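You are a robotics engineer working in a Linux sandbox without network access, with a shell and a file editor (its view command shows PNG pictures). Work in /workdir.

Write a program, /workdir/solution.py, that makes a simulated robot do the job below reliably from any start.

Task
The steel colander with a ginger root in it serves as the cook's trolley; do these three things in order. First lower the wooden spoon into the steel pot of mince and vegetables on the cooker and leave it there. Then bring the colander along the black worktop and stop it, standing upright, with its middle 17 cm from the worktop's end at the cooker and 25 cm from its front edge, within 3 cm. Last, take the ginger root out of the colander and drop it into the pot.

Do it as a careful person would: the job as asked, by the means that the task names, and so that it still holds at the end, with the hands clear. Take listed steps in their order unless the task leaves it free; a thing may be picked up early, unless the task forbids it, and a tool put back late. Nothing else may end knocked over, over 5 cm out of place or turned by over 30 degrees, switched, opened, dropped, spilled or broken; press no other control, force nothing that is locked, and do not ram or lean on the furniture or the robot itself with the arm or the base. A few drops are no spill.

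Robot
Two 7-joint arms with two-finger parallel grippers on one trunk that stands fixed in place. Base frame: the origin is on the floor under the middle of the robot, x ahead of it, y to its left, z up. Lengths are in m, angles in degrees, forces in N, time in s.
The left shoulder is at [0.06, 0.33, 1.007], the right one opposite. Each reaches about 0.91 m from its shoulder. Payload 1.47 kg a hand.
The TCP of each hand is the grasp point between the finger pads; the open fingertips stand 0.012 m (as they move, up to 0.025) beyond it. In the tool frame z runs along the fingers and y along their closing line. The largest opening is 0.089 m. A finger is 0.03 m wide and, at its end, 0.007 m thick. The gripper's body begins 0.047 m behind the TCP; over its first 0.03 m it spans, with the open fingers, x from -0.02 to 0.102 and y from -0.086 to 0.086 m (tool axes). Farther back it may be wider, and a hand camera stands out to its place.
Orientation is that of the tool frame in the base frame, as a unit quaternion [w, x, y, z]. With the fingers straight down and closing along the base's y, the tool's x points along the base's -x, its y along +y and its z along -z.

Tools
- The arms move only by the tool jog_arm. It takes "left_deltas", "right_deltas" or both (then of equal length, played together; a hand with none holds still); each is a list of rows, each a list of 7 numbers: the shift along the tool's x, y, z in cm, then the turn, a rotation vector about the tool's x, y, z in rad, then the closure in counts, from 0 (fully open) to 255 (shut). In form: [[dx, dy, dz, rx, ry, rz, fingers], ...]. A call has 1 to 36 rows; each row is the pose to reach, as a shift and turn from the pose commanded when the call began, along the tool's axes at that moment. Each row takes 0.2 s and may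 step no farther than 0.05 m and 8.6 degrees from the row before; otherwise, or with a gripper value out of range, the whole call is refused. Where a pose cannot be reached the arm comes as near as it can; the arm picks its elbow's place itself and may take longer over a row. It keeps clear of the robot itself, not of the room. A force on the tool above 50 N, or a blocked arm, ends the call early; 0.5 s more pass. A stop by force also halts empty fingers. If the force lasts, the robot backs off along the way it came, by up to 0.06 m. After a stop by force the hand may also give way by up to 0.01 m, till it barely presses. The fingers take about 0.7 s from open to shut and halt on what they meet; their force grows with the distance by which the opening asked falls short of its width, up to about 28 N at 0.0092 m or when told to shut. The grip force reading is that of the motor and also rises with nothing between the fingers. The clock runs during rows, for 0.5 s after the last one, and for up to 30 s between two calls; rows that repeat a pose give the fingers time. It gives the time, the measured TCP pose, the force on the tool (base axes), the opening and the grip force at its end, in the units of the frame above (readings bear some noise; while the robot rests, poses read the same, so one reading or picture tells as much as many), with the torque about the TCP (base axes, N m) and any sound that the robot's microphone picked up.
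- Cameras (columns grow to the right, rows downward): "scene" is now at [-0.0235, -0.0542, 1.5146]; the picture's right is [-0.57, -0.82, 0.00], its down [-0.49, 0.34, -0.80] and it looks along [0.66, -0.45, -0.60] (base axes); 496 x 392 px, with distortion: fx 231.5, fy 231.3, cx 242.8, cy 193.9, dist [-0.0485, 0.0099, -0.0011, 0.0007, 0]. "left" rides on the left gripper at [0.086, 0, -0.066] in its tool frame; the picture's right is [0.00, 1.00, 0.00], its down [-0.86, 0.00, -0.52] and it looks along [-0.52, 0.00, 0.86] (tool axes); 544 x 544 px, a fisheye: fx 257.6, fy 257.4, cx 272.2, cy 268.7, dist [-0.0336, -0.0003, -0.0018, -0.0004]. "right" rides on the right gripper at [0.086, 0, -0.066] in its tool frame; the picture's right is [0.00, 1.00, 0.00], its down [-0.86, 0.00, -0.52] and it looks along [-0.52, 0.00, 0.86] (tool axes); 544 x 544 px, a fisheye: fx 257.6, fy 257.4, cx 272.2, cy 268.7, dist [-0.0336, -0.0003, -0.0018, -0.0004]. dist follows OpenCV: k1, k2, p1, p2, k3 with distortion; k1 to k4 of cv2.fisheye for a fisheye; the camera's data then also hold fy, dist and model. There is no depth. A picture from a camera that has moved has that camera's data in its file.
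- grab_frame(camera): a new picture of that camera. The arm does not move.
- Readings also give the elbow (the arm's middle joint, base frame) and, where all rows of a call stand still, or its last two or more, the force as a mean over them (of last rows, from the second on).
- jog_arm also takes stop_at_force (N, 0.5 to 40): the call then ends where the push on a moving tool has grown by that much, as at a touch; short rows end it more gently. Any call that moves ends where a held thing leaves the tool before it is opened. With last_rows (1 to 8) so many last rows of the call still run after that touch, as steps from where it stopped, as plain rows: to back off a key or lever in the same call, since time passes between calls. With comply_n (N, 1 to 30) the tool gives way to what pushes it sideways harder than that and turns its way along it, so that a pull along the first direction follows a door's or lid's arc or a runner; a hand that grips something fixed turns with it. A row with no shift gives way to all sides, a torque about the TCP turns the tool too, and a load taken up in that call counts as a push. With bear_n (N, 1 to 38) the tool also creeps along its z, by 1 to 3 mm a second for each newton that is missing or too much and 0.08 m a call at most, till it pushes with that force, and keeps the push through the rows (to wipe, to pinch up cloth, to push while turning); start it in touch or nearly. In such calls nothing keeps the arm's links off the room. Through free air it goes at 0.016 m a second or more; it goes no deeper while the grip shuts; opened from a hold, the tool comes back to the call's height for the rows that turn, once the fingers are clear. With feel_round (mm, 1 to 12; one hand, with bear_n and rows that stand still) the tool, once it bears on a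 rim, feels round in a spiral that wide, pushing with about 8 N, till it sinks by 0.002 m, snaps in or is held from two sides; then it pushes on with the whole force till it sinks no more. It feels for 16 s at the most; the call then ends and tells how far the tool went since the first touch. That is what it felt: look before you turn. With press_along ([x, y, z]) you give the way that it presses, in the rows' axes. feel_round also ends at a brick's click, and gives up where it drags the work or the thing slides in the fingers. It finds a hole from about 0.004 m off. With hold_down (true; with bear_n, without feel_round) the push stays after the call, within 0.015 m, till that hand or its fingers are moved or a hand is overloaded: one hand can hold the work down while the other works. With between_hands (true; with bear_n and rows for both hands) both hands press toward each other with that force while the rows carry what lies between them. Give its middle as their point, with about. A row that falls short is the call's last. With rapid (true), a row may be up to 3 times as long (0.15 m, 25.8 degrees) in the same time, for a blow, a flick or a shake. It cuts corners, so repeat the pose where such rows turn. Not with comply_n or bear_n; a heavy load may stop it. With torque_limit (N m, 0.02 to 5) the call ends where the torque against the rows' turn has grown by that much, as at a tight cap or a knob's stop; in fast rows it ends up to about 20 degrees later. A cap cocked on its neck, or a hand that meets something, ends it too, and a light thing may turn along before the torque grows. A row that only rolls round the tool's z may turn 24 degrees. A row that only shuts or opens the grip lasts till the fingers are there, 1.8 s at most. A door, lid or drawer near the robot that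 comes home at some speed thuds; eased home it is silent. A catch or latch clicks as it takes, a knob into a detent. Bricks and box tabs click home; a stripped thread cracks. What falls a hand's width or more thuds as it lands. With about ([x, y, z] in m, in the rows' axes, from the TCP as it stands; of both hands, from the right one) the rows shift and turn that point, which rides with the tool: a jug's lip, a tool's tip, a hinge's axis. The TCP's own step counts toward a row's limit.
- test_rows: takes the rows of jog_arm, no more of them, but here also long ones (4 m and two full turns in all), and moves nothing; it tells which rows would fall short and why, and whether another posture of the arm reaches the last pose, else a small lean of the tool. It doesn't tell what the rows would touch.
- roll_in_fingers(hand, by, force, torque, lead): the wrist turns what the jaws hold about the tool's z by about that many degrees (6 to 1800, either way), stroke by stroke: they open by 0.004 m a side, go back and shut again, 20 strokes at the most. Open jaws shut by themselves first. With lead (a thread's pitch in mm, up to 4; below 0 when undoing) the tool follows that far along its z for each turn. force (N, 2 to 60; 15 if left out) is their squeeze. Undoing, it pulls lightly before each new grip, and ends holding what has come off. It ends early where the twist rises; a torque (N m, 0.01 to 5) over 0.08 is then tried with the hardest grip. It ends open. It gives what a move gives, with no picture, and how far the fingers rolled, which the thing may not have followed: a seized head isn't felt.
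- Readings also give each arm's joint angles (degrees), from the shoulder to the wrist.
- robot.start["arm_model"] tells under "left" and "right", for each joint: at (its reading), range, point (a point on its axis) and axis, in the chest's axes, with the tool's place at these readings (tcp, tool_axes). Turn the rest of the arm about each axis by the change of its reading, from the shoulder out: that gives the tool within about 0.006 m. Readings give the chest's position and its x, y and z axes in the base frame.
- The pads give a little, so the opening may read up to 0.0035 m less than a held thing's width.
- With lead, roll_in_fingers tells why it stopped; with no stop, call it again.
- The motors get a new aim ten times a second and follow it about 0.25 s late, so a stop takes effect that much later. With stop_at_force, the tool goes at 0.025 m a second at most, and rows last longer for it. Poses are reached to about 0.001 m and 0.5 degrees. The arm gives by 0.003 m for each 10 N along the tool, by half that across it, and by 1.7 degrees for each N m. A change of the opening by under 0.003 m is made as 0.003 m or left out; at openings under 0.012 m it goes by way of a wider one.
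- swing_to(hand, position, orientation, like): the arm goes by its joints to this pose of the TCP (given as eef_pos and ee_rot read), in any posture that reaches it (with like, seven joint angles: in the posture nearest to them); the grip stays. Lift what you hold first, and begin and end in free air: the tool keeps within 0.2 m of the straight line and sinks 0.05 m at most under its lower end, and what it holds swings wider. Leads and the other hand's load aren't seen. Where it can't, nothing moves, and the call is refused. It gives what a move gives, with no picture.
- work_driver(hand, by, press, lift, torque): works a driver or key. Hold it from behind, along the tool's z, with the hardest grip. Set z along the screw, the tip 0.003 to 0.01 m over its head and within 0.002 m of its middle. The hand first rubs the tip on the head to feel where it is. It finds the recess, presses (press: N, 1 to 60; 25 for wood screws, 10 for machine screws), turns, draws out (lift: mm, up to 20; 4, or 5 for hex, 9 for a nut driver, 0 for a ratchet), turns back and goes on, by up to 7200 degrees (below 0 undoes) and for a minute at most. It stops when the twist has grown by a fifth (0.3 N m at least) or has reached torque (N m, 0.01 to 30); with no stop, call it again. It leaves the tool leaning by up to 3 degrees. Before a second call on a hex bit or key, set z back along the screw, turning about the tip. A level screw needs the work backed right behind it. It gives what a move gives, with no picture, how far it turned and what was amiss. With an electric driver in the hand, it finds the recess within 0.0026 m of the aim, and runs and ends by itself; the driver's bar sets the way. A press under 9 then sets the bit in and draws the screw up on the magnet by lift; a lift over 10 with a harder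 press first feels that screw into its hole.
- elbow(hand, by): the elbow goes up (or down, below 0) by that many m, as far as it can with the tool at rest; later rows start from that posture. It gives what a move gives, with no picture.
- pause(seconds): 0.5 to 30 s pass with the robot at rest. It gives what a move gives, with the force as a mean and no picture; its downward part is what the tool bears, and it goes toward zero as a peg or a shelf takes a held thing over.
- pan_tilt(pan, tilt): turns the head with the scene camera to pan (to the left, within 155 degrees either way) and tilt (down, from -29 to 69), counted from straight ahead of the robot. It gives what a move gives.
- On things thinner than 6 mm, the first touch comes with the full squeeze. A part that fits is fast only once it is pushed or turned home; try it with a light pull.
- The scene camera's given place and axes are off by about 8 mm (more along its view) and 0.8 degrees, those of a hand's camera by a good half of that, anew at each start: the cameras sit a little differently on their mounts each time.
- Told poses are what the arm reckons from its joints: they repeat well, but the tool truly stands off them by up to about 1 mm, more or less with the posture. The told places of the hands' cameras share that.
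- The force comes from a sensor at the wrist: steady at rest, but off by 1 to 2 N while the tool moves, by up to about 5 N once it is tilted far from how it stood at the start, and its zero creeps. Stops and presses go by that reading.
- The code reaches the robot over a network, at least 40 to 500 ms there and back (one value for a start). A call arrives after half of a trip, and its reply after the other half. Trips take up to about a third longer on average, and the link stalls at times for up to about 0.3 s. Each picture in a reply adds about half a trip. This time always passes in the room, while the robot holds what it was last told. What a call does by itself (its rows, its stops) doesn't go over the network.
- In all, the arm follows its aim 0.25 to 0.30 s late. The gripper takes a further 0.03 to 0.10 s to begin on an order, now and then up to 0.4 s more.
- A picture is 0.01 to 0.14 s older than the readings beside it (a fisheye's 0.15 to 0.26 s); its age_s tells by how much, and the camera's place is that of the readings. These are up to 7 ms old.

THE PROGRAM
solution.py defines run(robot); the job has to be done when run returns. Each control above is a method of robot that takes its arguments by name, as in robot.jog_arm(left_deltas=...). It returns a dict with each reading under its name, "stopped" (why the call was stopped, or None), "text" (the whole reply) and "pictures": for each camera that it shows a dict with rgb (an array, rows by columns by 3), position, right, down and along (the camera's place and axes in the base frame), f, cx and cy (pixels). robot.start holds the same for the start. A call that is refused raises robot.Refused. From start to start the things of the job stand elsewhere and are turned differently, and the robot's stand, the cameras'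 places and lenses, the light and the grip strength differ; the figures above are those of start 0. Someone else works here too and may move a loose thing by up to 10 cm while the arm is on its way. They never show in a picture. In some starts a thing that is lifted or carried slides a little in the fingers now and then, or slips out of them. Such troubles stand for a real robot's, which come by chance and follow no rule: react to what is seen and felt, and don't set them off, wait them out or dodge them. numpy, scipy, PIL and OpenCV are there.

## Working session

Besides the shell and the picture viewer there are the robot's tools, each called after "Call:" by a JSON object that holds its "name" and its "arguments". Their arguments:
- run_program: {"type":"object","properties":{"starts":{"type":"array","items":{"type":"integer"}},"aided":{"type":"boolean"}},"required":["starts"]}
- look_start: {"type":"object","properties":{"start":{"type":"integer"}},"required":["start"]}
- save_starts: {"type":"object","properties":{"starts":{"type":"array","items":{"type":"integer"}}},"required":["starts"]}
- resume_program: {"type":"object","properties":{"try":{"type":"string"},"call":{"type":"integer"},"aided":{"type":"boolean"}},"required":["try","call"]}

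Start 0 reads:
t: 0.0
left_eef_pos: [0.3197, -0.0209, 1.2349]
left_ee_rot: [0.0, 0.0, 1.0, 0.0]
left_ft_force: [0.0, 0.0, 0.0]
left_moment: [0.0, 0.0, 0.0]
left_width: 0.0888
left_grasp_force: 0.1
left_joint angles: [48.6, 1.7, 5.0, 69.6, -0.2, 108.7, -126.4]
left_elbow: [0.097, 0.2808, 1.2978]
right_eef_pos: [0.2578, -0.2956, 1.2938]
right_ee_rot: [-0.002, 0.002, 1.0, 0.0]
right_ft_force: [0.0, 0.0, 0.0]
right_moment: [0.0, 0.0, 0.0]
right_width: 0.0888
right_grasp_force: 0.1
right_joint angles: [73.0, -40.0, -21.6, 86.1, -17.9, 130.5, -135.5]
right_elbow: [0.0341, -0.4798, 1.2631]
chest position: [-0.0, 0.0001, 1.007]
chest axes: [[1.0, 0.0, 0.0], [0.0, 1.0, 0.0], [0.0, 0.0, 1.0]]
head pan, tilt: [-34.6, 36.9]
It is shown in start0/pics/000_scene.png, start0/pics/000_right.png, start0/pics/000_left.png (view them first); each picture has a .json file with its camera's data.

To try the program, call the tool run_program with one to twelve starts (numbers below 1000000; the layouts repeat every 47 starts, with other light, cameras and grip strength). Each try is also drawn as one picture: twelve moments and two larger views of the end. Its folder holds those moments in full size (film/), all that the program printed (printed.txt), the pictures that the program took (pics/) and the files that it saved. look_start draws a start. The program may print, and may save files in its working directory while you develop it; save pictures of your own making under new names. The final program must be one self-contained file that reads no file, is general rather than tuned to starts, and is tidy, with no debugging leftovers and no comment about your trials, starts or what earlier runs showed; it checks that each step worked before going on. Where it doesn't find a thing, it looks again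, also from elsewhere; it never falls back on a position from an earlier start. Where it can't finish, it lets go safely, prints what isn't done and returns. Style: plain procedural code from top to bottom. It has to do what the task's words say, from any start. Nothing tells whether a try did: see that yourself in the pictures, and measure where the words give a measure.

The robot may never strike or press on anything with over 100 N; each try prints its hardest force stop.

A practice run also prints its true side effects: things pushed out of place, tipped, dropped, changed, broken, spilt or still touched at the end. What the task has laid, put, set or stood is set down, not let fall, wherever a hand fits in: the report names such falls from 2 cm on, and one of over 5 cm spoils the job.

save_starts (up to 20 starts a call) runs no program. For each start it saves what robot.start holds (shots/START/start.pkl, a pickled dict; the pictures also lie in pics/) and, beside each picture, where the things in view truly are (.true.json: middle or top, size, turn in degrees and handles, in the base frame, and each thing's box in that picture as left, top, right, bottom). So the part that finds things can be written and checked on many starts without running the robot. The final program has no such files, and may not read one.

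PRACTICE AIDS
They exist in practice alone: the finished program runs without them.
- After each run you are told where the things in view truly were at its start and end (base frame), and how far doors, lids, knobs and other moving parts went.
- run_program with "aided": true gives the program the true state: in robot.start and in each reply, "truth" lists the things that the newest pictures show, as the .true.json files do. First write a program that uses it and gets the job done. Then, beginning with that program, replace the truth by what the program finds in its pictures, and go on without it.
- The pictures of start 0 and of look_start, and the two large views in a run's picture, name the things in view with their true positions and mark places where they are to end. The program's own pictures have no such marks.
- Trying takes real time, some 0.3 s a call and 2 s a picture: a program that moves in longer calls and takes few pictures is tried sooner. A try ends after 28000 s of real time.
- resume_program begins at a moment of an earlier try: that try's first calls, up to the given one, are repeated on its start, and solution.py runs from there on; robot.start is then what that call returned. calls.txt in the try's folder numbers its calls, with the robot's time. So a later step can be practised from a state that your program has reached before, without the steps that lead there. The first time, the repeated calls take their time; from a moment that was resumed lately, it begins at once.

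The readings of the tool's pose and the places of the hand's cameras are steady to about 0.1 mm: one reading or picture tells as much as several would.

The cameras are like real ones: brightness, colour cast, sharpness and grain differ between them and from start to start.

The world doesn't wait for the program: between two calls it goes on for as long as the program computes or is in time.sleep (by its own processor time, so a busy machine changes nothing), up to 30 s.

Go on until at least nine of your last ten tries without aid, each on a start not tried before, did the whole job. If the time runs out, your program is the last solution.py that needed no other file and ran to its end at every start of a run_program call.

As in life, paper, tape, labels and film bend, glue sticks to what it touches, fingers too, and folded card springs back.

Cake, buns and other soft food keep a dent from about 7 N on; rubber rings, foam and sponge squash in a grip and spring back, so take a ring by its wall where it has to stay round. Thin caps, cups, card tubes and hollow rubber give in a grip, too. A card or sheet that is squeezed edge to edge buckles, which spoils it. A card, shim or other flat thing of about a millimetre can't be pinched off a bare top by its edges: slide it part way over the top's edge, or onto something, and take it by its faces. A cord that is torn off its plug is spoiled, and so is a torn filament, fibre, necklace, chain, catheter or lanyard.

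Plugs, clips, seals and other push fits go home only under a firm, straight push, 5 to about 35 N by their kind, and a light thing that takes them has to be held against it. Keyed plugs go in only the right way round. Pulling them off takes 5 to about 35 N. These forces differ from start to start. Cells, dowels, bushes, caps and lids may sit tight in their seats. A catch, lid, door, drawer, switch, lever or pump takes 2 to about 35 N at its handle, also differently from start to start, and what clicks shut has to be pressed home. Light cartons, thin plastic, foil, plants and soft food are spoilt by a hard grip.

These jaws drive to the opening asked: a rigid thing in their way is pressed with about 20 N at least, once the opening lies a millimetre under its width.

```bash
cd /workdir; ls -laR . | head -60; for f in start0/pics/*.json; do echo $f; cat $f; echo; done; nproc; free -g; python -V; pip list 2>/dev/null | head -80
```

```text
.:
total 16
drwxr-xr-x  4 agent agent 4096 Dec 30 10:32 .
drwxr-xr-x 22 root  root  4096 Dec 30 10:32 ..
drwxr-xr-x  2 agent agent 4096 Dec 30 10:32 pics
drwxr-xr-x  3 agent agent 4096 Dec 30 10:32 start0

./pics:
total 8
drwxr-xr-x 2 agent agent 4096 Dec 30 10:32 .
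drwxr-xr-x 4 agent agent 4096 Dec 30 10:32 ..

./start0:
total 12
drwxr-xr-x 3 agent agent 4096 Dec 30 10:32 .
drwxr-xr-x 4 agent agent 4096 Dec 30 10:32 ..
drwxr-xr-x 2 agent agent 4096 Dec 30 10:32 pics

./start0/pics:
total 1068
drwxr-xr-x 2 agent agent   4096 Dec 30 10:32 .
drwxr-xr-x 3 agent agent   4096 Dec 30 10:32 ..
-rw-r--r-- 1 agent agent    274 Jan  1  1970 000_left.json
-rw-r--r-- 1 agent agent 378145 Jan  1  1970 000_left.png
-rw-r--r-- 1 agent agent    272 Jan  1  1970 000_right.json
-rw-r--r-- 1 agent agent 382160 Jan  1  1970 000_right.png
-rw-r--r-- 1 agent agent    279 Jan  1  1970 000_scene.json
-rw-r--r-- 1 agent agent 305955 Jan  1  1970 000_scene.png
start0/pics/000_left.json
{"position": [0.2333, -0.0216, 1.3008], "right": [-0.0016, 1.0, 0.0019], "down": [0.8562, 0.0004, 0.5166], "along": [0.5166, 0.0025, -0.8562], "f": 257.6, "cx": 272.2, "cy": 268.7, "fy": 257.4, "dist": [-0.0336, -0.0003, -0.0018, -0.0004], "model": "fisheye", "age_s": 0.19}
start0/pics/000_right.json
{"position": [0.171, -0.2956, 1.3612], "right": [0.0027, 1.0, 0.0015], "down": [0.8581, -0.0031, 0.5135], "along": [0.5135, -0.0, -0.8581], "f": 257.6, "cx": 272.2, "cy": 268.7, "fy": 257.4, "dist": [-0.0336, -0.0003, -0.0018, -0.0004], "model": "fisheye", "age_s": 0.165}
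start0/pics/000_scene.json
{"position": [-0.0235, -0.0542, 1.5146], "right": [-0.5681, -0.823, 0.0], "down": [-0.4944, 0.3413, -0.7994], "along": [0.6579, -0.4541, -0.6008], "f": 231.5, "cx": 242.8, "cy": 193.9, "fy": 231.3, "dist": [-0.0485, 0.0099, -0.0011, 0.0007, 0], "model": "radial", "age_s": 0.017}
2
               total        used        free      shared  buff/cache   available
Mem:               3           0           3           0           0           3
Swap:              0           0           0
Python 3.13.15
```

View /workdir/start0/pics/000_scene.png

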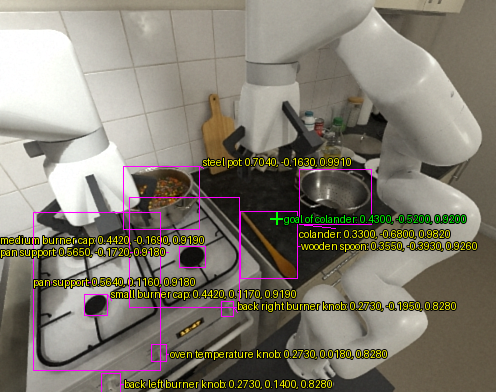

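View /workdir/start0/pics/000_right.png

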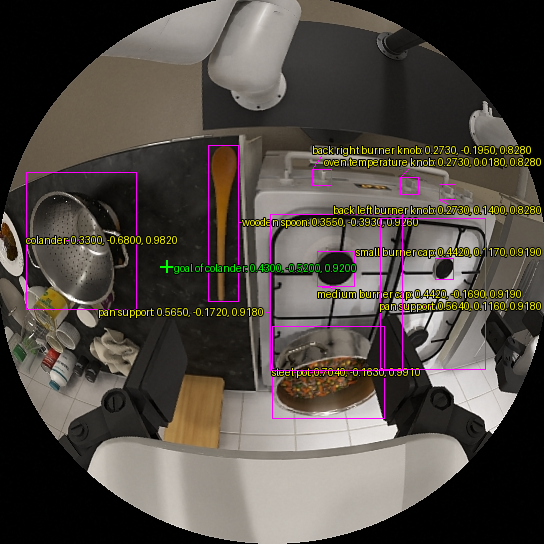

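View /workdir/start0/pics/000_left.png

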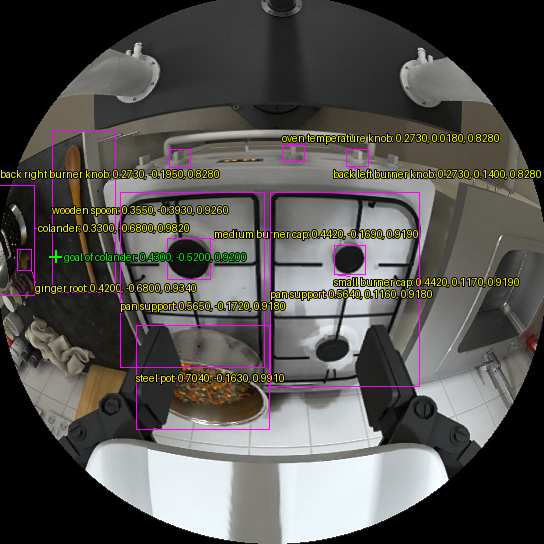

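Call:
{"name": "save_starts", "arguments": {"starts": [0,1,2,3,4,5,6,7,8,9,10,11,12,13,14,15,16,17,18,19]}}

```text
shots/0: start.pkl, pics/000_scene.true.json, pics/000_right.true.json, pics/000_left.true.json
shots/1: start.pkl, pics/000_scene.true.json, pics/000_right.true.json, pics/000_left.true.json
shots/2: start.pkl, pics/000_scene.true.json, pics/000_right.true.json, pics/000_left.true.json
shots/3: start.pkl, pics/000_scene.true.json, pics/000_right.true.json, pics/000_left.true.json
shots/4: start.pkl, pics/000_scene.true.json, pics/000_right.true.json, pics/000_left.true.json
shots/5: start.pkl, pics/000_scene.true.json, pics/000_right.true.json, pics/000_left.true.json
shots/6: start.pkl, pics/000_scene.true.json, pics/000_right.true.json, pics/000_left.true.json
shots/7: start.pkl, pics/000_scene.true.json, pics/000_right.true.json, pics/000_left.true.json
shots/8: start.pkl, pics/000_scene.true.json, pics/000_right.true.json, pics/000_left.true.json
shots/9: start.pkl, pics/000_scene.true.json, pics/000_right.true.json, pics/000_left.true.json
shots/10: start.pkl, pics/000_scene.true.json, pics/000_right.true.json, pics/000_left.true.json
shots/11: start.pkl, pics/000_scene.true.json, pics/000_right.true.json, pics/000_left.true.json
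shots/12: start.pkl, pics/000_scene.true.json, pics/000_right.true.json, pics/000_left.true.json
shots/13: start.pkl, pics/000_scene.true.json, pics/000_right.true.json, pics/000_left.true.json
shots/14: start.pkl, pics/000_scene.true.json, pics/000_right.true.json, pics/000_left.true.json
shots/15: start.pkl, pics/000_scene.true.json, pics/000_right.true.json, pics/000_left.true.json
shots/16: start.pkl, pics/000_scene.true.json, pics/000_right.true.json, pics/000_left.true.json
shots/17: start.pkl, pics/000_scene.true.json, pics/000_right.true.json, pics/000_left.true.json
shots/18: start.pkl, pics/000_scene.true.json, pics/000_right.true.json, pics/000_left.true.json
shots/19: start.pkl, pics/000_scene.true.json, pics/000_right.true.json, pics/000_left.true.json
```

Call:
{"name": "look_start", "arguments": {"start": 1}}

```text
t: 0.0
left_eef_pos: [0.3875, -0.0571, 1.2348]
left_ee_rot: [0.0, -0.001, 1.0, 0.0]
left_ft_force: [0.0, 0.0, 0.0]
left_moment: [0.0, 0.0, 0.0]
left_width: 0.0888
left_grasp_force: 0.1
left_joint angles: [47.8, 22.3, 3.6, 41.0, -1.5, 116.7, -129.5]
left_elbow: [0.1648, 0.209, 1.258]
right_eef_pos: [0.2199, -0.2328, 1.3348]
right_ee_rot: [0.0, -0.001, 1.0, 0.001]
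right_ft_force: [0.0, 0.0, 0.0]
right_moment: [0.0, 0.0, 0.0]
right_width: 0.0888
right_grasp_force: 0.1
right_joint angles: [54.7, -28.0, -9.3, 74.1, -5.9, 133.4, -137.8]
right_elbow: [0.0141, -0.41, 1.2901]
chest position: [-0.0002, -0.0, 1.007]
chest axes: [[1.0, 0.0, 0.0], [0.0, 1.0, 0.0], [0.0, 0.0, 1.0]]
head pan, tilt: [-24.9, 37.1]
pictures: runs/002_start1/pics/000_scene.png, runs/002_start1/pics/000_right.png, runs/002_start1/pics/000_left.png
```

```bash
cd /workdir; ls; ls shots/0 shots/0/pics runs/*; for f in shots/0/pics/*.true.json; do echo $f; cat $f; echo; done; python -c "
import pickle
d=pickle.load(open('shots/0/start.pkl','rb'))
for k,v in d.items():
    if k=='pictures':
        for c,p in v.items(): print(c,{a:(b.shape if hasattr(b,'shape') and b.ndim>1 else b) for a,b in p.items()})
    else: print(k,':',v)
"; python -c "
import numpy, scipy, cv2, PIL; print(numpy.__version__, scipy.__version__, cv2.__version__, PIL.__version__)"; python -c "import matplotlib"; python -c "import sklearn"; python -c "import torch"
```

```text
pics
runs
shots
start0
runs/002_start1:
pics

shots/0:
pics
start.pkl

shots/0/pics:
000_left.json
000_left.png
000_left.true.json
000_right.json
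000_right.png
000_right.true.json
000_scene.json
000_scene.png
000_scene.true.json
shots/0/pics/000_left.true.json
{"time_s": 0.0, "things": [{"name": "wooden spoon", "centre": [0.355, -0.393, 0.926], "size": [0.318, 0.044, 0.012], "yaw": 174.0, "tilt": 0, "foot_top_z": [0.92, 0.932], "box": [52, 130, 115, 292]}, {"name": "steel pot", "centre": [0.704, -0.163, 0.991], "size": [0.341, 0.278, 0.107], "yaw": -150.0, "tilt": 0, "foot_top_z": [0.938, 1.045], "handles": [[0.562, -0.244, 1.021], [0.845, -0.082, 1.021]], "box": [136, 325, 269, 429]}, {"name": "colander", "centre": [0.33, -0.68, 0.982], "size": [0.3, 0.236, 0.125], "yaw": -90.0, "tilt": 0, "foot_top_z": [0.92, 1.045], "handles": [[0.33, -0.827, 1.041], [0.33, -0.533, 1.041]], "box": [-5, 185, 34, 295]}, {"name": "ginger root", "centre": [0.42, -0.68, 0.934], "size": [0.093, 0.066, 0.028], "yaw": -90.0, "tilt": 0, "foot_top_z": [0.92, 0.948], "box": [17, 249, 31, 270]}, {"name": "small burner cap", "centre": [0.442, 0.117, 0.919], "size": [0.056, 0.056, 0.007], "yaw": -90.0, "tilt": 0, "foot_top_z": [0.915, 0.922], "box": [334, 245, 365, 274]}, {"name": "medium burner cap", "centre": [0.442, -0.169, 0.919], "size": [0.08, 0.08, 0.007], "yaw": -90.0, "tilt": 0, "foot_top_z": [0.915, 0.922], "box": [167, 238, 210, 279]}, {"name": "oven temperature knob", "centre": [0.273, 0.018, 0.828], "handles": [[0.265, 0.018, 0.828]], "moves": "turns", "axis": [-1.0, 0.0, 0.0], "pivot": [0.285, 0.018, 0.828], "now": 0.0, "shut_open": [0.0, 270.0], "box": [282, 145, 304, 161]}, {"name": "pan support", "centre": [0.564, 0.116, 0.918], "size": [0.276, 0.486, 0.04], "yaw": -90.0, "tilt": 0, "foot_top_z": [0.898, 0.938], "box": [270, 192, 419, 386]}, {"name": "pan support", "centre": [0.565, -0.172, 0.918], "size": [0.267, 0.486, 0.04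], "yaw": -90.0, "tilt": 0, "foot_top_z": [0.898, 0.938], "box": [120, 192, 264, 367]}, {"name": "back left burner knob", "centre": [0.273, 0.14, 0.828], "handles": [[0.265, 0.14, 0.828]], "moves": "turns", "axis": [-1.0, 0.0, 0.0], "pivot": [0.285, 0.14, 0.828], "now": 0.0, "shut_open": [0.0, 170.0], "box": [346, 149, 368, 166]}, {"name": "back right burner knob", "centre": [0.273, -0.195, 0.828], "handles": [[0.265, -0.195, 0.828]], "moves": "turns", "axis": [-1.0, 0.0, 0.0], "pivot": [0.285, -0.195, 0.828], "now": 0.0, "shut_open": [0.0, 170.0], "box": [169, 149, 190, 167]}]}
shots/0/pics/000_right.true.json
{"time_s": 0.0, "things": [{"name": "wooden spoon", "centre": [0.355, -0.393, 0.926], "size": [0.318, 0.044, 0.012], "yaw": 174.0, "tilt": 0, "foot_top_z": [0.92, 0.932], "box": [208, 145, 238, 301]}, {"name": "steel pot", "centre": [0.704, -0.163, 0.991], "size": [0.341, 0.278, 0.107], "yaw": -150.0, "tilt": 0, "foot_top_z": [0.938, 1.045], "handles": [[0.562, -0.244, 1.021], [0.845, -0.082, 1.021]], "box": [272, 326, 384, 418]}, {"name": "colander", "centre": [0.33, -0.68, 0.982], "size": [0.3, 0.236, 0.125], "yaw": -90.0, "tilt": 0, "foot_top_z": [0.92, 1.045], "handles": [[0.33, -0.827, 1.041], [0.33, -0.533, 1.041]], "box": [26, 172, 136, 309]}, {"name": "ginger root", "centre": [0.42, -0.68, 0.934], "size": [0.093, 0.066, 0.028], "yaw": -90.0, "tilt": 0, "foot_top_z": [0.92, 0.948]}, {"name": "small burner cap", "centre": [0.442, 0.117, 0.919], "size": [0.056, 0.056, 0.007], "yaw": -90.0, "tilt": 0, "foot_top_z": [0.915, 0.922], "box": [435, 258, 453, 279]}, {"name": "medium burner cap", "centre": [0.442, -0.169, 0.919], "size": [0.08, 0.08, 0.007], "yaw": -90.0, "tilt": 0, "foot_top_z": [0.915, 0.922], "box": [317, 251, 354, 286]}, {"name": "oven temperature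 knob", "centre": [0.273, 0.018, 0.828], "handles": [[0.265, 0.018, 0.828]], "moves": "turns", "axis": [-1.0, 0.0, 0.0], "pivot": [0.285, 0.018, 0.828], "now": 0.0, "shut_open": [0.0, 270.0], "box": [400, 177, 418, 194]}, {"name": "pan support", "centre": [0.564, 0.116, 0.918], "size": [0.276, 0.486, 0.04], "yaw": -90.0, "tilt": 0, "foot_top_z": [0.898, 0.938], "box": [380, 218, 485, 369]}, {"name": "pan support", "centre": [0.565, -0.172, 0.918], "size": [0.267, 0.486, 0.04], "yaw": -90.0, "tilt": 0, "foot_top_z": [0.898, 0.938], "box": [270, 214, 402, 370]}, {"name": "back left burner knob", "centre": [0.273, 0.14, 0.828], "handles": [[0.265, 0.14, 0.828]], "moves": "turns", "axis": [-1.0, 0.0, 0.0], "pivot": [0.285, 0.14, 0.828], "now": 0.0, "shut_open": [0.0, 170.0], "box": [439, 184, 455, 199]}, {"name": "back right burner knob", "centre": [0.273, -0.195, 0.828], "handles": [[0.265, -0.195, 0.828]], "moves": "turns", "axis": [-1.0, 0.0, 0.0], "pivot": [0.285, -0.195, 0.828], "now": 0.0, "shut_open": [0.0, 170.0], "box": [312, 169, 331, 185]}]}
shots/0/pics/000_scene.true.json
{"time_s": 0.0, "things": [{"name": "wooden spoon", "centre": [0.355, -0.393, 0.926], "size": [0.318, 0.044, 0.012], "yaw": 174.0, "tilt": 0, "foot_top_z": [0.92, 0.932], "box": [240, 211, 297, 278]}, {"name": "steel pot", "centre": [0.704, -0.163, 0.991], "size": [0.341, 0.278, 0.107], "yaw": -150.0, "tilt": 0, "foot_top_z": [0.938, 1.045], "handles": [[0.562, -0.244, 1.021], [0.845, -0.082, 1.021]], "box": [123, 166, 199, 229]}, {"name": "colander", "centre": [0.33, -0.68, 0.982], "size": [0.3, 0.236, 0.125], "yaw": -90.0, "tilt": 0, "foot_top_z": [0.92, 1.045], "handles": [[0.33, -0.827, 1.041], [0.33, -0.533, 1.041]], "box": [299, 169, 371, 224]}, {"name": "ginger root", "centre": [0.42, -0.68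, 0.934], "size": [0.093, 0.066, 0.028], "yaw": -90.0, "tilt": 0, "foot_top_z": [0.92, 0.948]}, {"name": "small burner cap", "centre": [0.442, 0.117, 0.919], "size": [0.056, 0.056, 0.007], "yaw": -90.0, "tilt": 0, "foot_top_z": [0.915, 0.922], "box": [84, 294, 107, 315]}, {"name": "medium burner cap", "centre": [0.442, -0.169, 0.919], "size": [0.08, 0.08, 0.007], "yaw": -90.0, "tilt": 0, "foot_top_z": [0.915, 0.922], "box": [179, 246, 205, 267]}, {"name": "oven temperature knob", "centre": [0.273, 0.018, 0.828], "handles": [[0.265, 0.018, 0.828]], "moves": "turns", "axis": [-1.0, 0.0, 0.0], "pivot": [0.285, 0.018, 0.828], "now": 0.0, "shut_open": [0.0, 270.0], "box": [151, 344, 166, 361]}, {"name": "pan support", "centre": [0.564, 0.116, 0.918], "size": [0.276, 0.486, 0.04], "yaw": -90.0, "tilt": 0, "foot_top_z": [0.898, 0.938], "box": [33, 212, 160, 370]}, {"name": "pan support", "centre": [0.565, -0.172, 0.918], "size": [0.267, 0.486, 0.04], "yaw": -90.0, "tilt": 0, "foot_top_z": [0.898, 0.938], "box": [129, 197, 239, 307]}, {"name": "back left burner knob", "centre": [0.273, 0.14, 0.828], "handles": [[0.265, 0.14, 0.828]], "moves": "turns", "axis": [-1.0, 0.0, 0.0], "pivot": [0.285, 0.14, 0.828], "now": 0.0, "shut_open": [0.0, 170.0], "box": [101, 373, 120, 393]}, {"name": "back right burner knob", "centre": [0.273, -0.195, 0.828], "handles": [[0.265, -0.195, 0.828]], "moves": "turns", "axis": [-1.0, 0.0, 0.0], "pivot": [0.285, -0.195, 0.828], "now": 0.0, "shut_open": [0.0, 170.0], "box": [221, 301, 233, 316]}]}
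stopped : None
text : t: 0.0
left_eef_pos: [0.3197, -0.0209, 1.2349]
left_ee_rot: [0.0, 0.0, 1.0, 0.0]
left_ft_force: [0.0, 0.0, 0.0]
left_moment: [0.0, 0.0, 0.0]
left_width: 0.0888
left_grasp_force: 0.1
left_joint angles: [48.6, 1.7, 5.0, 69.6, -0.2, 108.7, -126.4]
left_elbow: [0.097, 0.2808, 1.2978]
right_eef_pos: [0.2578, -0.2956, 1.2938]
right_ee_rot: [-0.002, 0.002, 1.0, 0.0]
right_ft_force: [0.0, 0.0, 0.0]
right_moment: [0.0, 0.0, 0.0]
right_width: 0.0888
right_grasp_force: 0.1
right_joint angles: [73.0, -40.0, -21.6, 86.1, -17.9, 130.5, -135.5]
right_elbow: [0.0341, -0.4798, 1.2631]
chest position: [-0.0, 0.0001, 1.007]
chest axes: [[1.0, 0.0, 0.0], [0.0, 1.0, 0.0], [0.0, 0.0, 1.0]]
head pan, tilt: [-34.6, 36.9]
t : 0.0
left_eef_pos : [0.3197, -0.0209, 1.2349]
left_ee_rot : [0.0, 0.0, 1.0, 0.0]
left_ft_force : [0.0, 0.0, 0.0]
left_moment : [0.0, 0.0, 0.0]
left_width : 0.0888
left_grasp_force : 0.1
left_joint angles : [48.6, 1.7, 5.0, 69.6, -0.2, 108.7, -126.4]
left_elbow : [0.097, 0.2808, 1.2978]
right_eef_pos : [0.2578, -0.2956, 1.2938]
right_ee_rot : [-0.002, 0.002, 1.0, 0.0]
right_ft_force : [0.0, 0.0, 0.0]
right_moment : [0.0, 0.0, 0.0]
right_width : 0.0888
right_grasp_force : 0.1
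right_joint angles : [73.0, -40.0, -21.6, 86.1, -17.9, 130.5, -135.5]
right_elbow : [0.0341, -0.4798, 1.2631]
chest position : [-0.0, 0.0001, 1.007]
chest axes : [[1.0, 0.0, 0.0], [0.0, 1.0, 0.0], [0.0, 0.0, 1.0]]
head pan, tilt : [-34.6, 36.9]
scene {'position': array([-0.0235, -0.0542,  1.5146]), 'right': array([-0.5681, -0.823 ,  0.    ]), 'down': array([-0.4944,  0.3413, -0.7994]), 'along': array([ 0.6579, -0.4541, -0.6008]), 'f': 231.5, 'cx': 242.8, 'cy': 193.9, 'fy': 231.3, 'dist': array([-0.0485,  0.0099, -0.0011,  0.0007,  0.    ]), 'model': 'radial', 'age_s': 0.017, 'rgb': (392, 496, 3)}
right {'position': array([ 0.171 , -0.2956,  1.3612]), 'right': array([0.0027, 1.    , 0.0015]), 'down': array([ 0.8581, -0.0031,  0.5135]), 'along': array([ 0.5135, -0.    , -0.8581]), 'f': 257.6, 'cx': 272.2, 'cy': 268.7, 'fy': 257.4, 'dist': array([-0.0336, -0.0003, -0.0018, -0.0004]), 'model': 'fisheye', 'age_s': 0.165, 'rgb': (544, 544, 3)}
left {'position': array([ 0.2333, -0.0216,  1.3008]), 'right': array([-0.0016,  1.    ,  0.0019]), 'down': array([8.562e-01, 4.000e-04, 5.166e-01]), 'along': array([ 0.5166,  0.0025, -0.8562]), 'f': 257.6, 'cx': 272.2, 'cy': 268.7, 'fy': 257.4, 'dist': array([-0.0336, -0.0003, -0.0018, -0.0004]), 'model': 'fisheye', 'age_s': 0.19, 'rgb': (544, 544, 3)}
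arm_model : {'left': {'at': [48.63, 1.67, 5.02, 69.62, -0.18, 108.72, -126.36], 'range': [[-175.0, 175.0], [-116.0, 118.0], [-175.0, 175.0], [-3.0, 181.0], [-175.0, 175.0], [-95.0, 178.0], [-175.0, 175.0]], 'point': [[0.06, 0.33, 0.0], [0.06, 0.33, 0.0], [0.0657, 0.3236, 0.2929], [0.0967, 0.2813, 0.2913], [0.2746, 0.0403, 0.4746], [0.2746, 0.0403, 0.4746], [0.3198, -0.0208, 0.3776]], 'axis': [[0.0, 0.0, -1.0], [0.7505, 0.6609, 0.0], [-0.0193, 0.0219, -0.9996], [0.8055, 0.5926, -0.0026], [-0.562, 0.7624, -0.3208], [0.8049, 0.5934, 0.0004], [-0.0002, -0.0004, 1.0]], 'slides': [False, False, False, False, False, False, False], 'tcp': [0.3198, -0.0207, 0.2278], 'tool_axes': [[-1.0, -0.0007, -0.0002], [-0.0007, 1.0, 0.0004], [0.0002, 0.0004, -1.0]]}, 'right': {'at': [73.0, -39.99, -21.61, 86.13, -17.93, 130.51, -135.53], 'range': [[-175.0, 175.0], [-116.0, 118.0], [-175.0, 175.0], [-3.0, 181.0], [-175.0, 175.0], [-95.0, 178.0], [-175.0, 175.0]], 'point': [[0.06, -0.33, 0.0], [0.06, -0.33, 0.0], [0.005, -0.5101, 0.2245], [0.0344, -0.48, 0.2559], [0.2041, -0.3487, 0.5338], [0.2041, -0.3487, 0.5338], [0.2582, -0.2956, 0.4367]], 'axis': [[0.0, 0.0, 1.0], [-0.9563, 0.2923, 0.0], [-0.1878, -0.6146, 0.7662], [-0.8066, 0.5416, 0.2367], [0.5465, 0.5308, 0.6478], [-0.6982, 0.7159, 0.0023], [-0.0032, 0.0, -1.0]], 'slides': [False, False, False, False, False, False, False], 'tcp': [0.2577, -0.2956, 0.2869], 'tool_axes': [[-1.0, 0.0033, 0.0032], [0.0033, 1.0, 0.0], [-0.0032, 0.0, -1.0]]}}
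2.3.5 1.16.1 4.12.0 12.3.0Traceback (most recent call last):
  File "<string>", line 1, in <module>
    import matplotlib
ModuleNotFoundError: No module named 'matplotlib'
Traceback (most recent call last):
  File "<string>", line 1, in <module>
    import sklearn
ModuleNotFoundError: No module named 'sklearn'
Traceback (most recent call last):
  File "<string>", line 1, in <module>
    import torch
ModuleNotFoundError: No module named 'torch'
```

View /workdir/runs/002_start1/pics/000_scene.png

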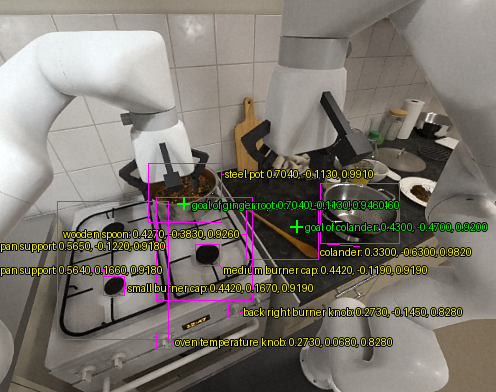

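View /workdir/runs/002_start1/pics/000_right.png

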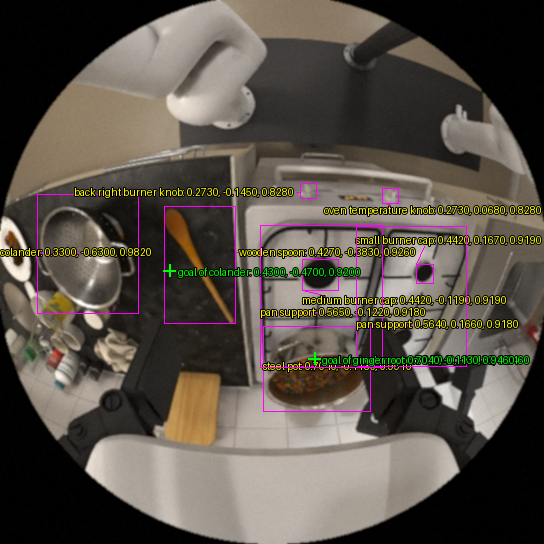

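```bash
cd /workdir; mkdir -p dev; cat > dev/tab.py <<'E'
import json,pickle,sys,glob,os
ss=sorted(int(os.path.basename(p)) for p in glob.glob('shots/*'))
for s in ss:
    T={}
    for c in ('scene','left','right'):
        for t in json.load(open(f'shots/{s}/pics/000_{c}.true.json'))['things']:
            T.setdefault(t['name'],t)
    d=pickle.load(open(f'shots/{s}/start.pkl','rb'))
    o=f'{s:3d} '
    for n in ('wooden spoon','steel pot','colander','ginger root'):
        t=T.get(n)
        o+= f"| {n.split()[-1]} {t['centre']} {t['yaw']:.0f} t{t['tilt']} {t['size']}" if t else f'| {n} -'
    print(o)
    print('      L',d['left_eef_pos'],'R',d['right_eef_pos'],d['head pan, tilt'], 'cap',T.get('medium burner cap',{}).get('centre'),T.get('medium burner cap',{}).get('yaw'), [n for n in T if n not in ('wooden spoon','steel pot','colander','ginger root') and 'burner' not in n and 'knob' not in n and 'support' not in n])
E
python dev/tab.py
python -c "
import cv2,numpy as np
ims=[]
for s in range(6):
    a=cv2.imread(f'shots/{s}/pics/000_right.png')[120:400,0:280]
    ims.append(cv2.resize(a,None,fx=2,fy=2,interpolation=cv2.INTER_CUBIC))
cv2.imwrite('dev/v.png',np.vstack([np.hstack(ims[:3]),np.hstack(ims[3:])]))
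"
```

```text
  0 | spoon [0.355, -0.393, 0.926] 174 t0 [0.318, 0.044, 0.012]| pot [0.704, -0.163, 0.991] -150 t0 [0.341, 0.278, 0.107]| colander [0.33, -0.68, 0.982] -90 t0 [0.3, 0.236, 0.125]| root [0.42, -0.68, 0.934] -90 t0 [0.093, 0.066, 0.028]
      L [0.3197, -0.0209, 1.2349] R [0.2578, -0.2956, 1.2938] [-34.6, 36.9] cap [0.442, -0.169, 0.919] -90.0 []
  1 | spoon [0.427, -0.383, 0.926] -160 t0 [0.318, 0.044, 0.012]| pot [0.704, -0.113, 0.991] -150 t0 [0.341, 0.278, 0.107]| colander [0.33, -0.63, 0.982] -90 t0 [0.3, 0.236, 0.125]| root [0.42, -0.63, 0.934] -90 t0 [0.093, 0.066, 0.028]
      L [0.3875, -0.0571, 1.2348] R [0.2199, -0.2328, 1.3348] [-24.9, 37.1] cap [0.442, -0.119, 0.919] -90.0 []
  2 | spoon [0.475, 0.191, 0.926] 174 t0 [0.318, 0.044, 0.012]| pot [0.854, 0.437, 0.991] -150 t0 [0.341, 0.278, 0.107]| colander [0.48, -0.08, 0.982] -90 t0 [0.3, 0.236, 0.125]| root [0.57, -0.08, 0.934] -90 t0 [0.093, 0.066, 0.028]
      L [0.2876, 0.265, 1.234] R [0.388, -0.0526, 1.2644] [1.2, 44.3] cap None None ['black worktop', 'lid', 'jar lid', 'garlic paste jar', 'sunflower oil bottle']
  3 | spoon [0.313, -0.37, 0.926] 169 t0 [0.318, 0.044, 0.012]| pot [0.704, -0.113, 0.991] -150 t0 [0.341, 0.278, 0.107]| colander [0.33, -0.63, 0.982] -90 t0 [0.3, 0.236, 0.125]| root [0.42, -0.63, 0.934] -90 t0 [0.093, 0.066, 0.028]
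      L [0.3184, -0.0339, 1.2346] R [0.188, -0.2594, 1.3452] [-26.7, 39.5] cap [0.442, -0.119, 0.919] -90.0 []
  4 | spoon [0.433, -0.39, 0.926] -178 t0 [0.318, 0.044, 0.012]| pot [0.704, -0.113, 0.991] -150 t0 [0.341, 0.278, 0.107]| colander [0.33, -0.63, 0.982] -90 t0 [0.3, 0.236, 0.125]| root [0.42, -0.63, 0.934] -90 t0 [0.093, 0.066, 0.028]
      L [0.3158, -0.0549, 1.2352] R [0.219, -0.234, 1.3178] [-31.0, 53.9] cap [0.442, -0.119, 0.919] -90.0 ['black worktop']
  5 | spoon [0.503, -0.293, 0.926] -178 t0 [0.318, 0.044, 0.012]| pot [0.704, -0.063, 0.991] -150 t0 [0.341, 0.278, 0.107]| colander [0.33, -0.58, 0.982] -90 t0 [0.3, 0.236, 0.125]| root [0.42, -0.58, 0.934] -90 t0 [0.093, 0.066, 0.028]
      L [0.3204, -0.0027, 1.2351] R [0.267, -0.3774, 1.2929] [-29.9, 48.0] cap [0.442, -0.069, 0.919] -90.0 ['jar lid']
  6 | spoon [0.526, -0.48, 0.926] 101 t0 [0.318, 0.044, 0.012]| pot [0.704, -0.163, 0.991] -150 t0 [0.341, 0.278, 0.107]| colander [0.33, -0.68, 0.982] -90 t0 [0.3, 0.236, 0.125]| root [0.42, -0.68, 0.934] -90 t0 [0.093, 0.066, 0.028]
      L [0.3195, -0.0261, 1.2346] R [0.1966, -0.2533, 1.3474] [-31.4, 42.1] cap [0.442, -0.169, 0.919] -90.0 []
  7 | spoon [0.435, -0.314, 0.926] -21 t0 [0.318, 0.044, 0.012]| pot [0.754, -0.063, 0.991] -150 t0 [0.341, 0.278, 0.107]| colander [0.38, -0.58, 0.982] -90 t0 [0.3, 0.236, 0.125]| root [0.47, -0.58, 0.934] -90 t0 [0.093, 0.066, 0.028]
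      L [0.3192, -0.0309, 1.2557] R [0.3288, -0.4234, 1.2573] [-27.3, 49.3] cap [0.492, -0.069, 0.919] -90.0 ['black worktop', 'jar lid', 'garlic paste jar', 'lid']
  8 | spoon [0.367, -0.385, 0.926] -170 t0 [0.318, 0.044, 0.012]| pot [0.754, -0.113, 0.991] -150 t0 [0.341, 0.278, 0.107]| colander [0.38, -0.63, 0.982] -90 t0 [0.3, 0.236, 0.125]| root [0.47, -0.63, 0.934] -90 t0 [0.093, 0.066, 0.028]
      L [0.3189, -0.0319, 1.2349] R [0.2153, -0.2363, 1.3283] [-22.7, 43.8] cap [0.492, -0.119, 0.919] -90.0 ['black worktop']
  9 | spoon [0.62, -0.491, 0.926] -177 t0 [0.318, 0.044, 0.012]| pot [0.704, -0.163, 0.991] -150 t0 [0.341, 0.278, 0.107]| colander [0.33, -0.68, 0.982] -90 t0 [0.3, 0.236, 0.125]| root [0.42, -0.68, 0.934] -90 t0 [0.093, 0.066, 0.028]
      L [0.3167, -0.0494, 1.2348] R [0.2724, -0.2818, 1.2945] [-21.2, 37.3] cap [0.442, -0.169, 0.919] -90.0 []
 10 | spoon [0.334, -0.375, 0.926] -164 t0 [0.318, 0.044, 0.012]| pot [0.704, -0.113, 0.991] -150 t0 [0.341, 0.278, 0.107]| colander [0.33, -0.63, 0.982] -90 t0 [0.3, 0.236, 0.125]| root [0.42, -0.63, 0.934] -90 t0 [0.093, 0.066, 0.028]
      L [0.3198, -0.0008, 1.261] R [0.2176, -0.2351, 1.3206] [-17.6, 40.6] cap [0.442, -0.119, 0.919] -90.0 []
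 11 | spoon [0.386, -0.399, 0.926] -170 t0 [0.318, 0.044, 0.012]| pot [0.704, -0.163, 0.991] -150 t0 [0.341, 0.278, 0.107]| colander [0.33, -0.68, 0.982] -90 t0 [0.3, 0.236, 0.125]| root [0.42, -0.68, 0.934] -90 t0 [0.093, 0.066, 0.028]
      L [0.3197, -0.0188, 1.2647] R [0.1859, -0.7103, 1.2349] [-33.9, 36.2] cap [0.442, -0.169, 0.919] -90.0 ['black worktop', 'lid', 'jar lid', 'sunflower oil bottle', 'garlic paste jar']
 12 | spoon [0.593, -0.368, 0.926] 169 t0 [0.318, 0.044, 0.012]| pot [0.754, -0.113, 0.991] -150 t0 [0.341, 0.278, 0.107]| colander [0.38, -0.63, 0.982] -90 t0 [0.3, 0.236, 0.125]| root [0.47, -0.63, 0.934] -90 t0 [0.093, 0.066, 0.028]
      L [0.321, -0.0006, 1.2344] R [0.2117, -0.2397, 1.3368] [-20.4, 49.8] cap [0.492, -0.119, 0.919] -90.0 ['black worktop']
 13 | spoon [0.428, -0.35, 0.926] 179 t0 [0.318, 0.044, 0.012]| pot [0.704, -0.113, 0.991] -150 t0 [0.341, 0.278, 0.107]| colander [0.33, -0.63, 0.982] -90 t0 [0.3, 0.236, 0.125]| root [0.42, -0.63, 0.934] -90 t0 [0.093, 0.066, 0.028]
      L [0.318, -0.0403, 1.2636] R [0.271, -0.3751, 1.2654] [-27.1, 40.0] cap [0.442, -0.119, 0.919] -90.0 []
 14 | spoon [0.36, -0.346, 0.926] 167 t0 [0.318, 0.044, 0.012]| pot [0.704, -0.113, 0.991] -150 t0 [0.341, 0.278, 0.107]| colander [0.33, -0.63, 0.982] -90 t0 [0.3, 0.236, 0.125]| root [0.42, -0.63, 0.934] -90 t0 [0.093, 0.066, 0.028]
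      L [0.3201, -0.0239, 1.2351] R [0.2725, -0.2812, 1.2797] [-22.0, 49.2] cap [0.442, -0.119, 0.919] -90.0 []
 15 | spoon [0.456, -0.339, 0.926] -1 t0 [0.318, 0.044, 0.012]| pot [0.704, -0.113, 0.991] -150 t0 [0.341, 0.278, 0.107]| colander [0.33, -0.63, 0.982] -90 t0 [0.3, 0.236, 0.125]| root [0.42, -0.63, 0.934] -90 t0 [0.093, 0.066, 0.028]
      L [0.3194, -0.0249, 1.2344] R [0.3869, -0.4667, 1.2558] [-25.8, 39.7] cap [0.442, -0.119, 0.919] -90.0 ['jar lid', 'garlic paste jar', 'lid', 'sunflower oil bottle']
 16 | spoon [0.476, -0.375, 0.926] 176 t0 [0.318, 0.044, 0.012]| pot [0.704, -0.163, 0.991] -150 t0 [0.341, 0.278, 0.107]| colander [0.33, -0.68, 0.982] -90 t0 [0.3, 0.236, 0.125]| root [0.42, -0.68, 0.934] -90 t0 [0.093, 0.066, 0.028]
      L [0.318, -0.0386, 1.2619] R [0.2713, -0.2831, 1.2833] [-27.9, 40.1] cap [0.442, -0.169, 0.919] -90.0 []
 17 | spoon [0.376, -0.343, 0.926] 15 t10 [0.318, 0.044, 0.012]| pot [0.704, -0.113, 0.991] -150 t0 [0.341, 0.278, 0.107]| colander [0.33, -0.63, 0.982] -90 t0 [0.3, 0.236, 0.125]| root [0.42, -0.63, 0.934] -90 t0 [0.093, 0.066, 0.028]
      L [0.3193, -0.0275, 1.2347] R [0.2638, -0.289, 1.2708] [-24.3, 50.3] cap [0.442, -0.119, 0.919] -90.0 []
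 18 | spoon [0.378, -0.389, 0.926] 161 t0 [0.318, 0.044, 0.012]| pot [0.754, -0.113, 0.991] -150 t0 [0.341, 0.278, 0.107]| colander [0.38, -0.63, 0.982] -90 t0 [0.3, 0.236, 0.125]| root [0.47, -0.63, 0.934] -90 t0 [0.093, 0.066, 0.028]
      L [0.316, -0.0512, 1.2356] R [0.2515, -0.3009, 1.3037] [-19.5, 43.2] cap [0.492, -0.119, 0.919] -90.0 ['black worktop']
 19 | spoon [0.387, -0.457, 0.926] -170 t0 [0.318, 0.044, 0.012]| pot [0.754, -0.163, 0.991] -150 t0 [0.341, 0.278, 0.107]| colander [0.38, -0.68, 0.982] -90 t0 [0.3, 0.236, 0.125]| root [0.47, -0.68, 0.934] -90 t0 [0.093, 0.066, 0.028]
      L [0.3198, -0.0139, 1.2352] R [0.2139, -0.3282, 1.2699] [-21.0, 44.7] cap [0.492, -0.169, 0.919] -90.0 ['black worktop']
```

View /workdir/dev/v.png

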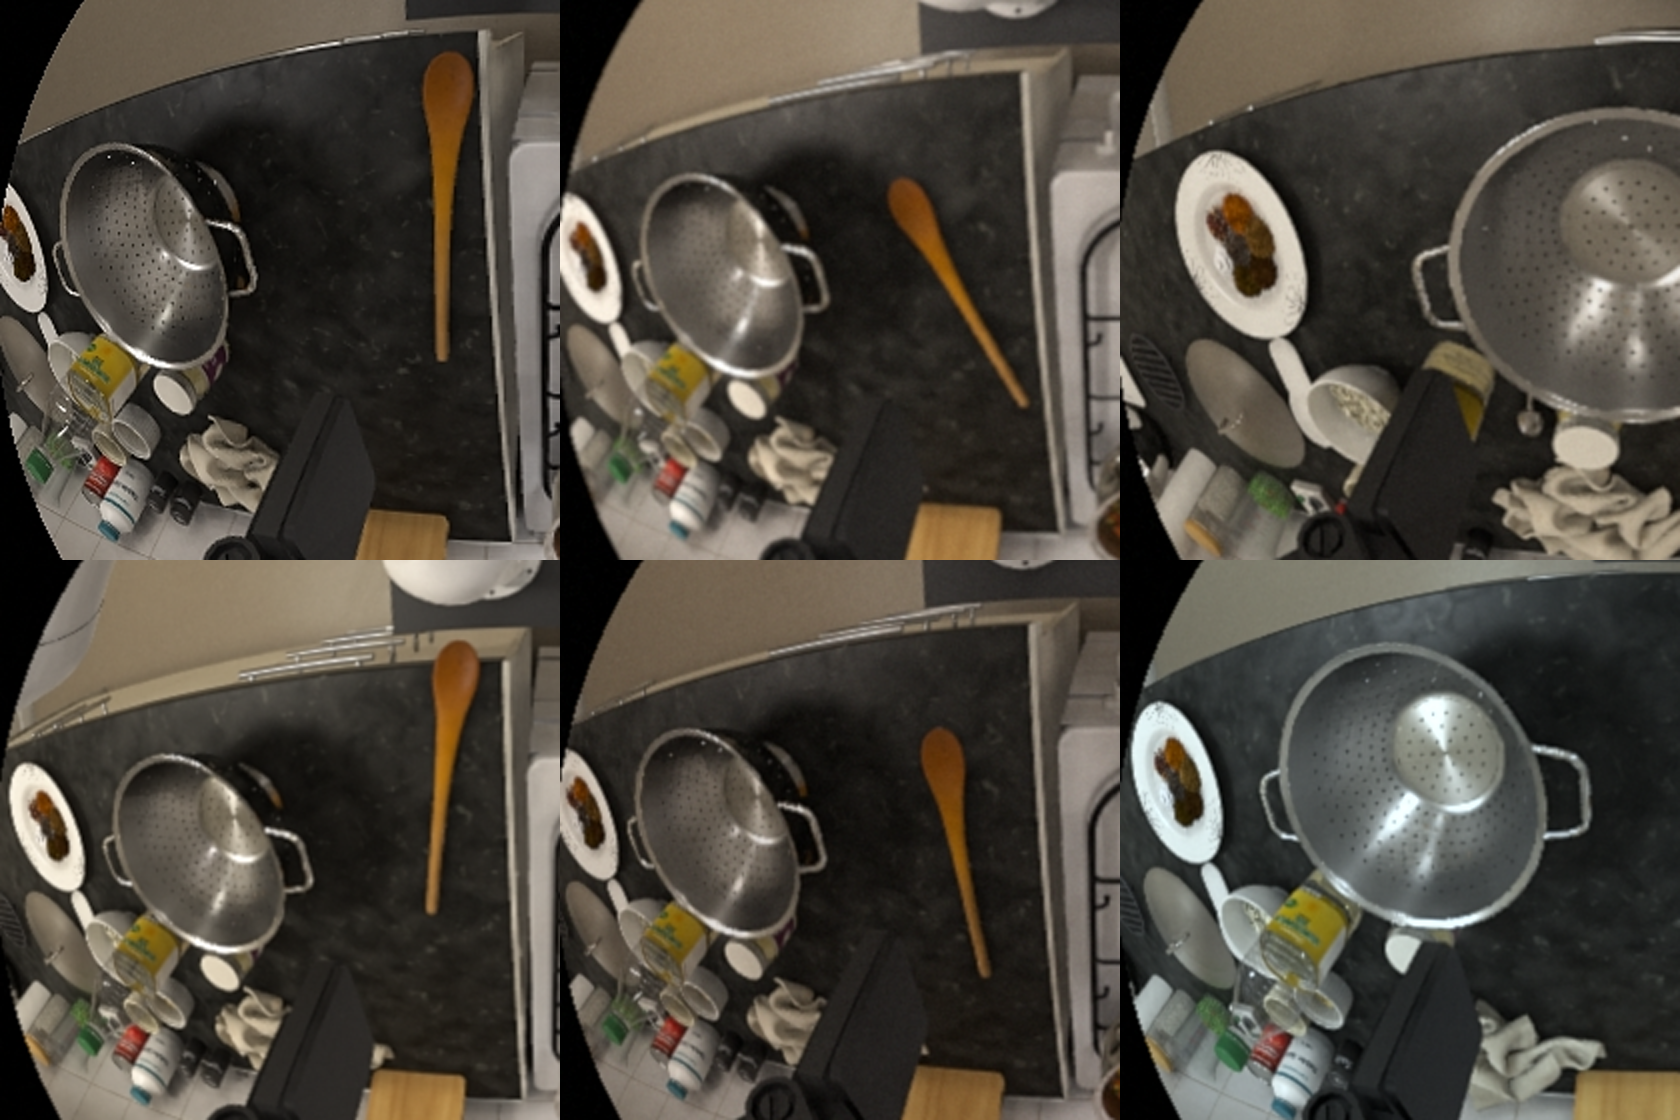

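Call:
{"name": "save_starts", "arguments": {"starts": [20,21,22,23,24,25,26,27,28,29,30,31,32,33,34,35,36,37,38,39]}}

```text
shots/20: start.pkl, pics/000_scene.true.json, pics/000_right.true.json, pics/000_left.true.json
shots/21: start.pkl, pics/000_scene.true.json, pics/000_right.true.json, pics/000_left.true.json
shots/22: start.pkl, pics/000_scene.true.json, pics/000_right.true.json, pics/000_left.true.json
shots/23: start.pkl, pics/000_scene.true.json, pics/000_right.true.json, pics/000_left.true.json
shots/24: start.pkl, pics/000_scene.true.json, pics/000_right.true.json, pics/000_left.true.json
shots/25: start.pkl, pics/000_scene.true.json, pics/000_right.true.json, pics/000_left.true.json
shots/26: start.pkl, pics/000_scene.true.json, pics/000_right.true.json, pics/000_left.true.json
shots/27: start.pkl, pics/000_scene.true.json, pics/000_right.true.json, pics/000_left.true.json
shots/28: start.pkl, pics/000_scene.true.json, pics/000_right.true.json, pics/000_left.true.json
shots/29: start.pkl, pics/000_scene.true.json, pics/000_right.true.json, pics/000_left.true.json
shots/30: start.pkl, pics/000_scene.true.json, pics/000_right.true.json, pics/000_left.true.json
shots/31: start.pkl, pics/000_scene.true.json, pics/000_right.true.json, pics/000_left.true.json
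shots/32: start.pkl, pics/000_scene.true.json, pics/000_right.true.json, pics/000_left.true.json
shots/33: start.pkl, pics/000_scene.true.json, pics/000_right.true.json, pics/000_left.true.json
shots/34: start.pkl, pics/000_scene.true.json, pics/000_right.true.json, pics/000_left.true.json
shots/35: start.pkl, pics/000_scene.true.json, pics/000_right.true.json, pics/000_left.true.json
shots/36: start.pkl, pics/000_scene.true.json, pics/000_right.true.json, pics/000_left.true.json
shots/37: start.pkl, pics/000_scene.true.json, pics/000_right.true.json, pics/000_left.true.json
shots/38: start.pkl, pics/000_scene.true.json, pics/000_right.true.json, pics/000_left.true.json
shots/39: start.pkl, pics/000_scene.true.json, pics/000_right.true.json, pics/000_left.true.json
```

Call:
{"name": "save_starts", "arguments": {"starts": [40,41,42,43,44,45,46]}}

```text
shots/40: start.pkl, pics/000_scene.true.json, pics/000_right.true.json, pics/000_left.true.json
shots/41: start.pkl, pics/000_scene.true.json, pics/000_right.true.json, pics/000_left.true.json
shots/42: start.pkl, pics/000_scene.true.json, pics/000_right.true.json, pics/000_left.true.json
shots/43: start.pkl, pics/000_scene.true.json, pics/000_right.true.json, pics/000_left.true.json
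shots/44: start.pkl, pics/000_scene.true.json, pics/000_right.true.json, pics/000_left.true.json
shots/45: start.pkl, pics/000_scene.true.json, pics/000_right.true.json, pics/000_left.true.json
shots/46: start.pkl, pics/000_scene.true.json, pics/000_right.true.json, pics/000_left.true.json
```

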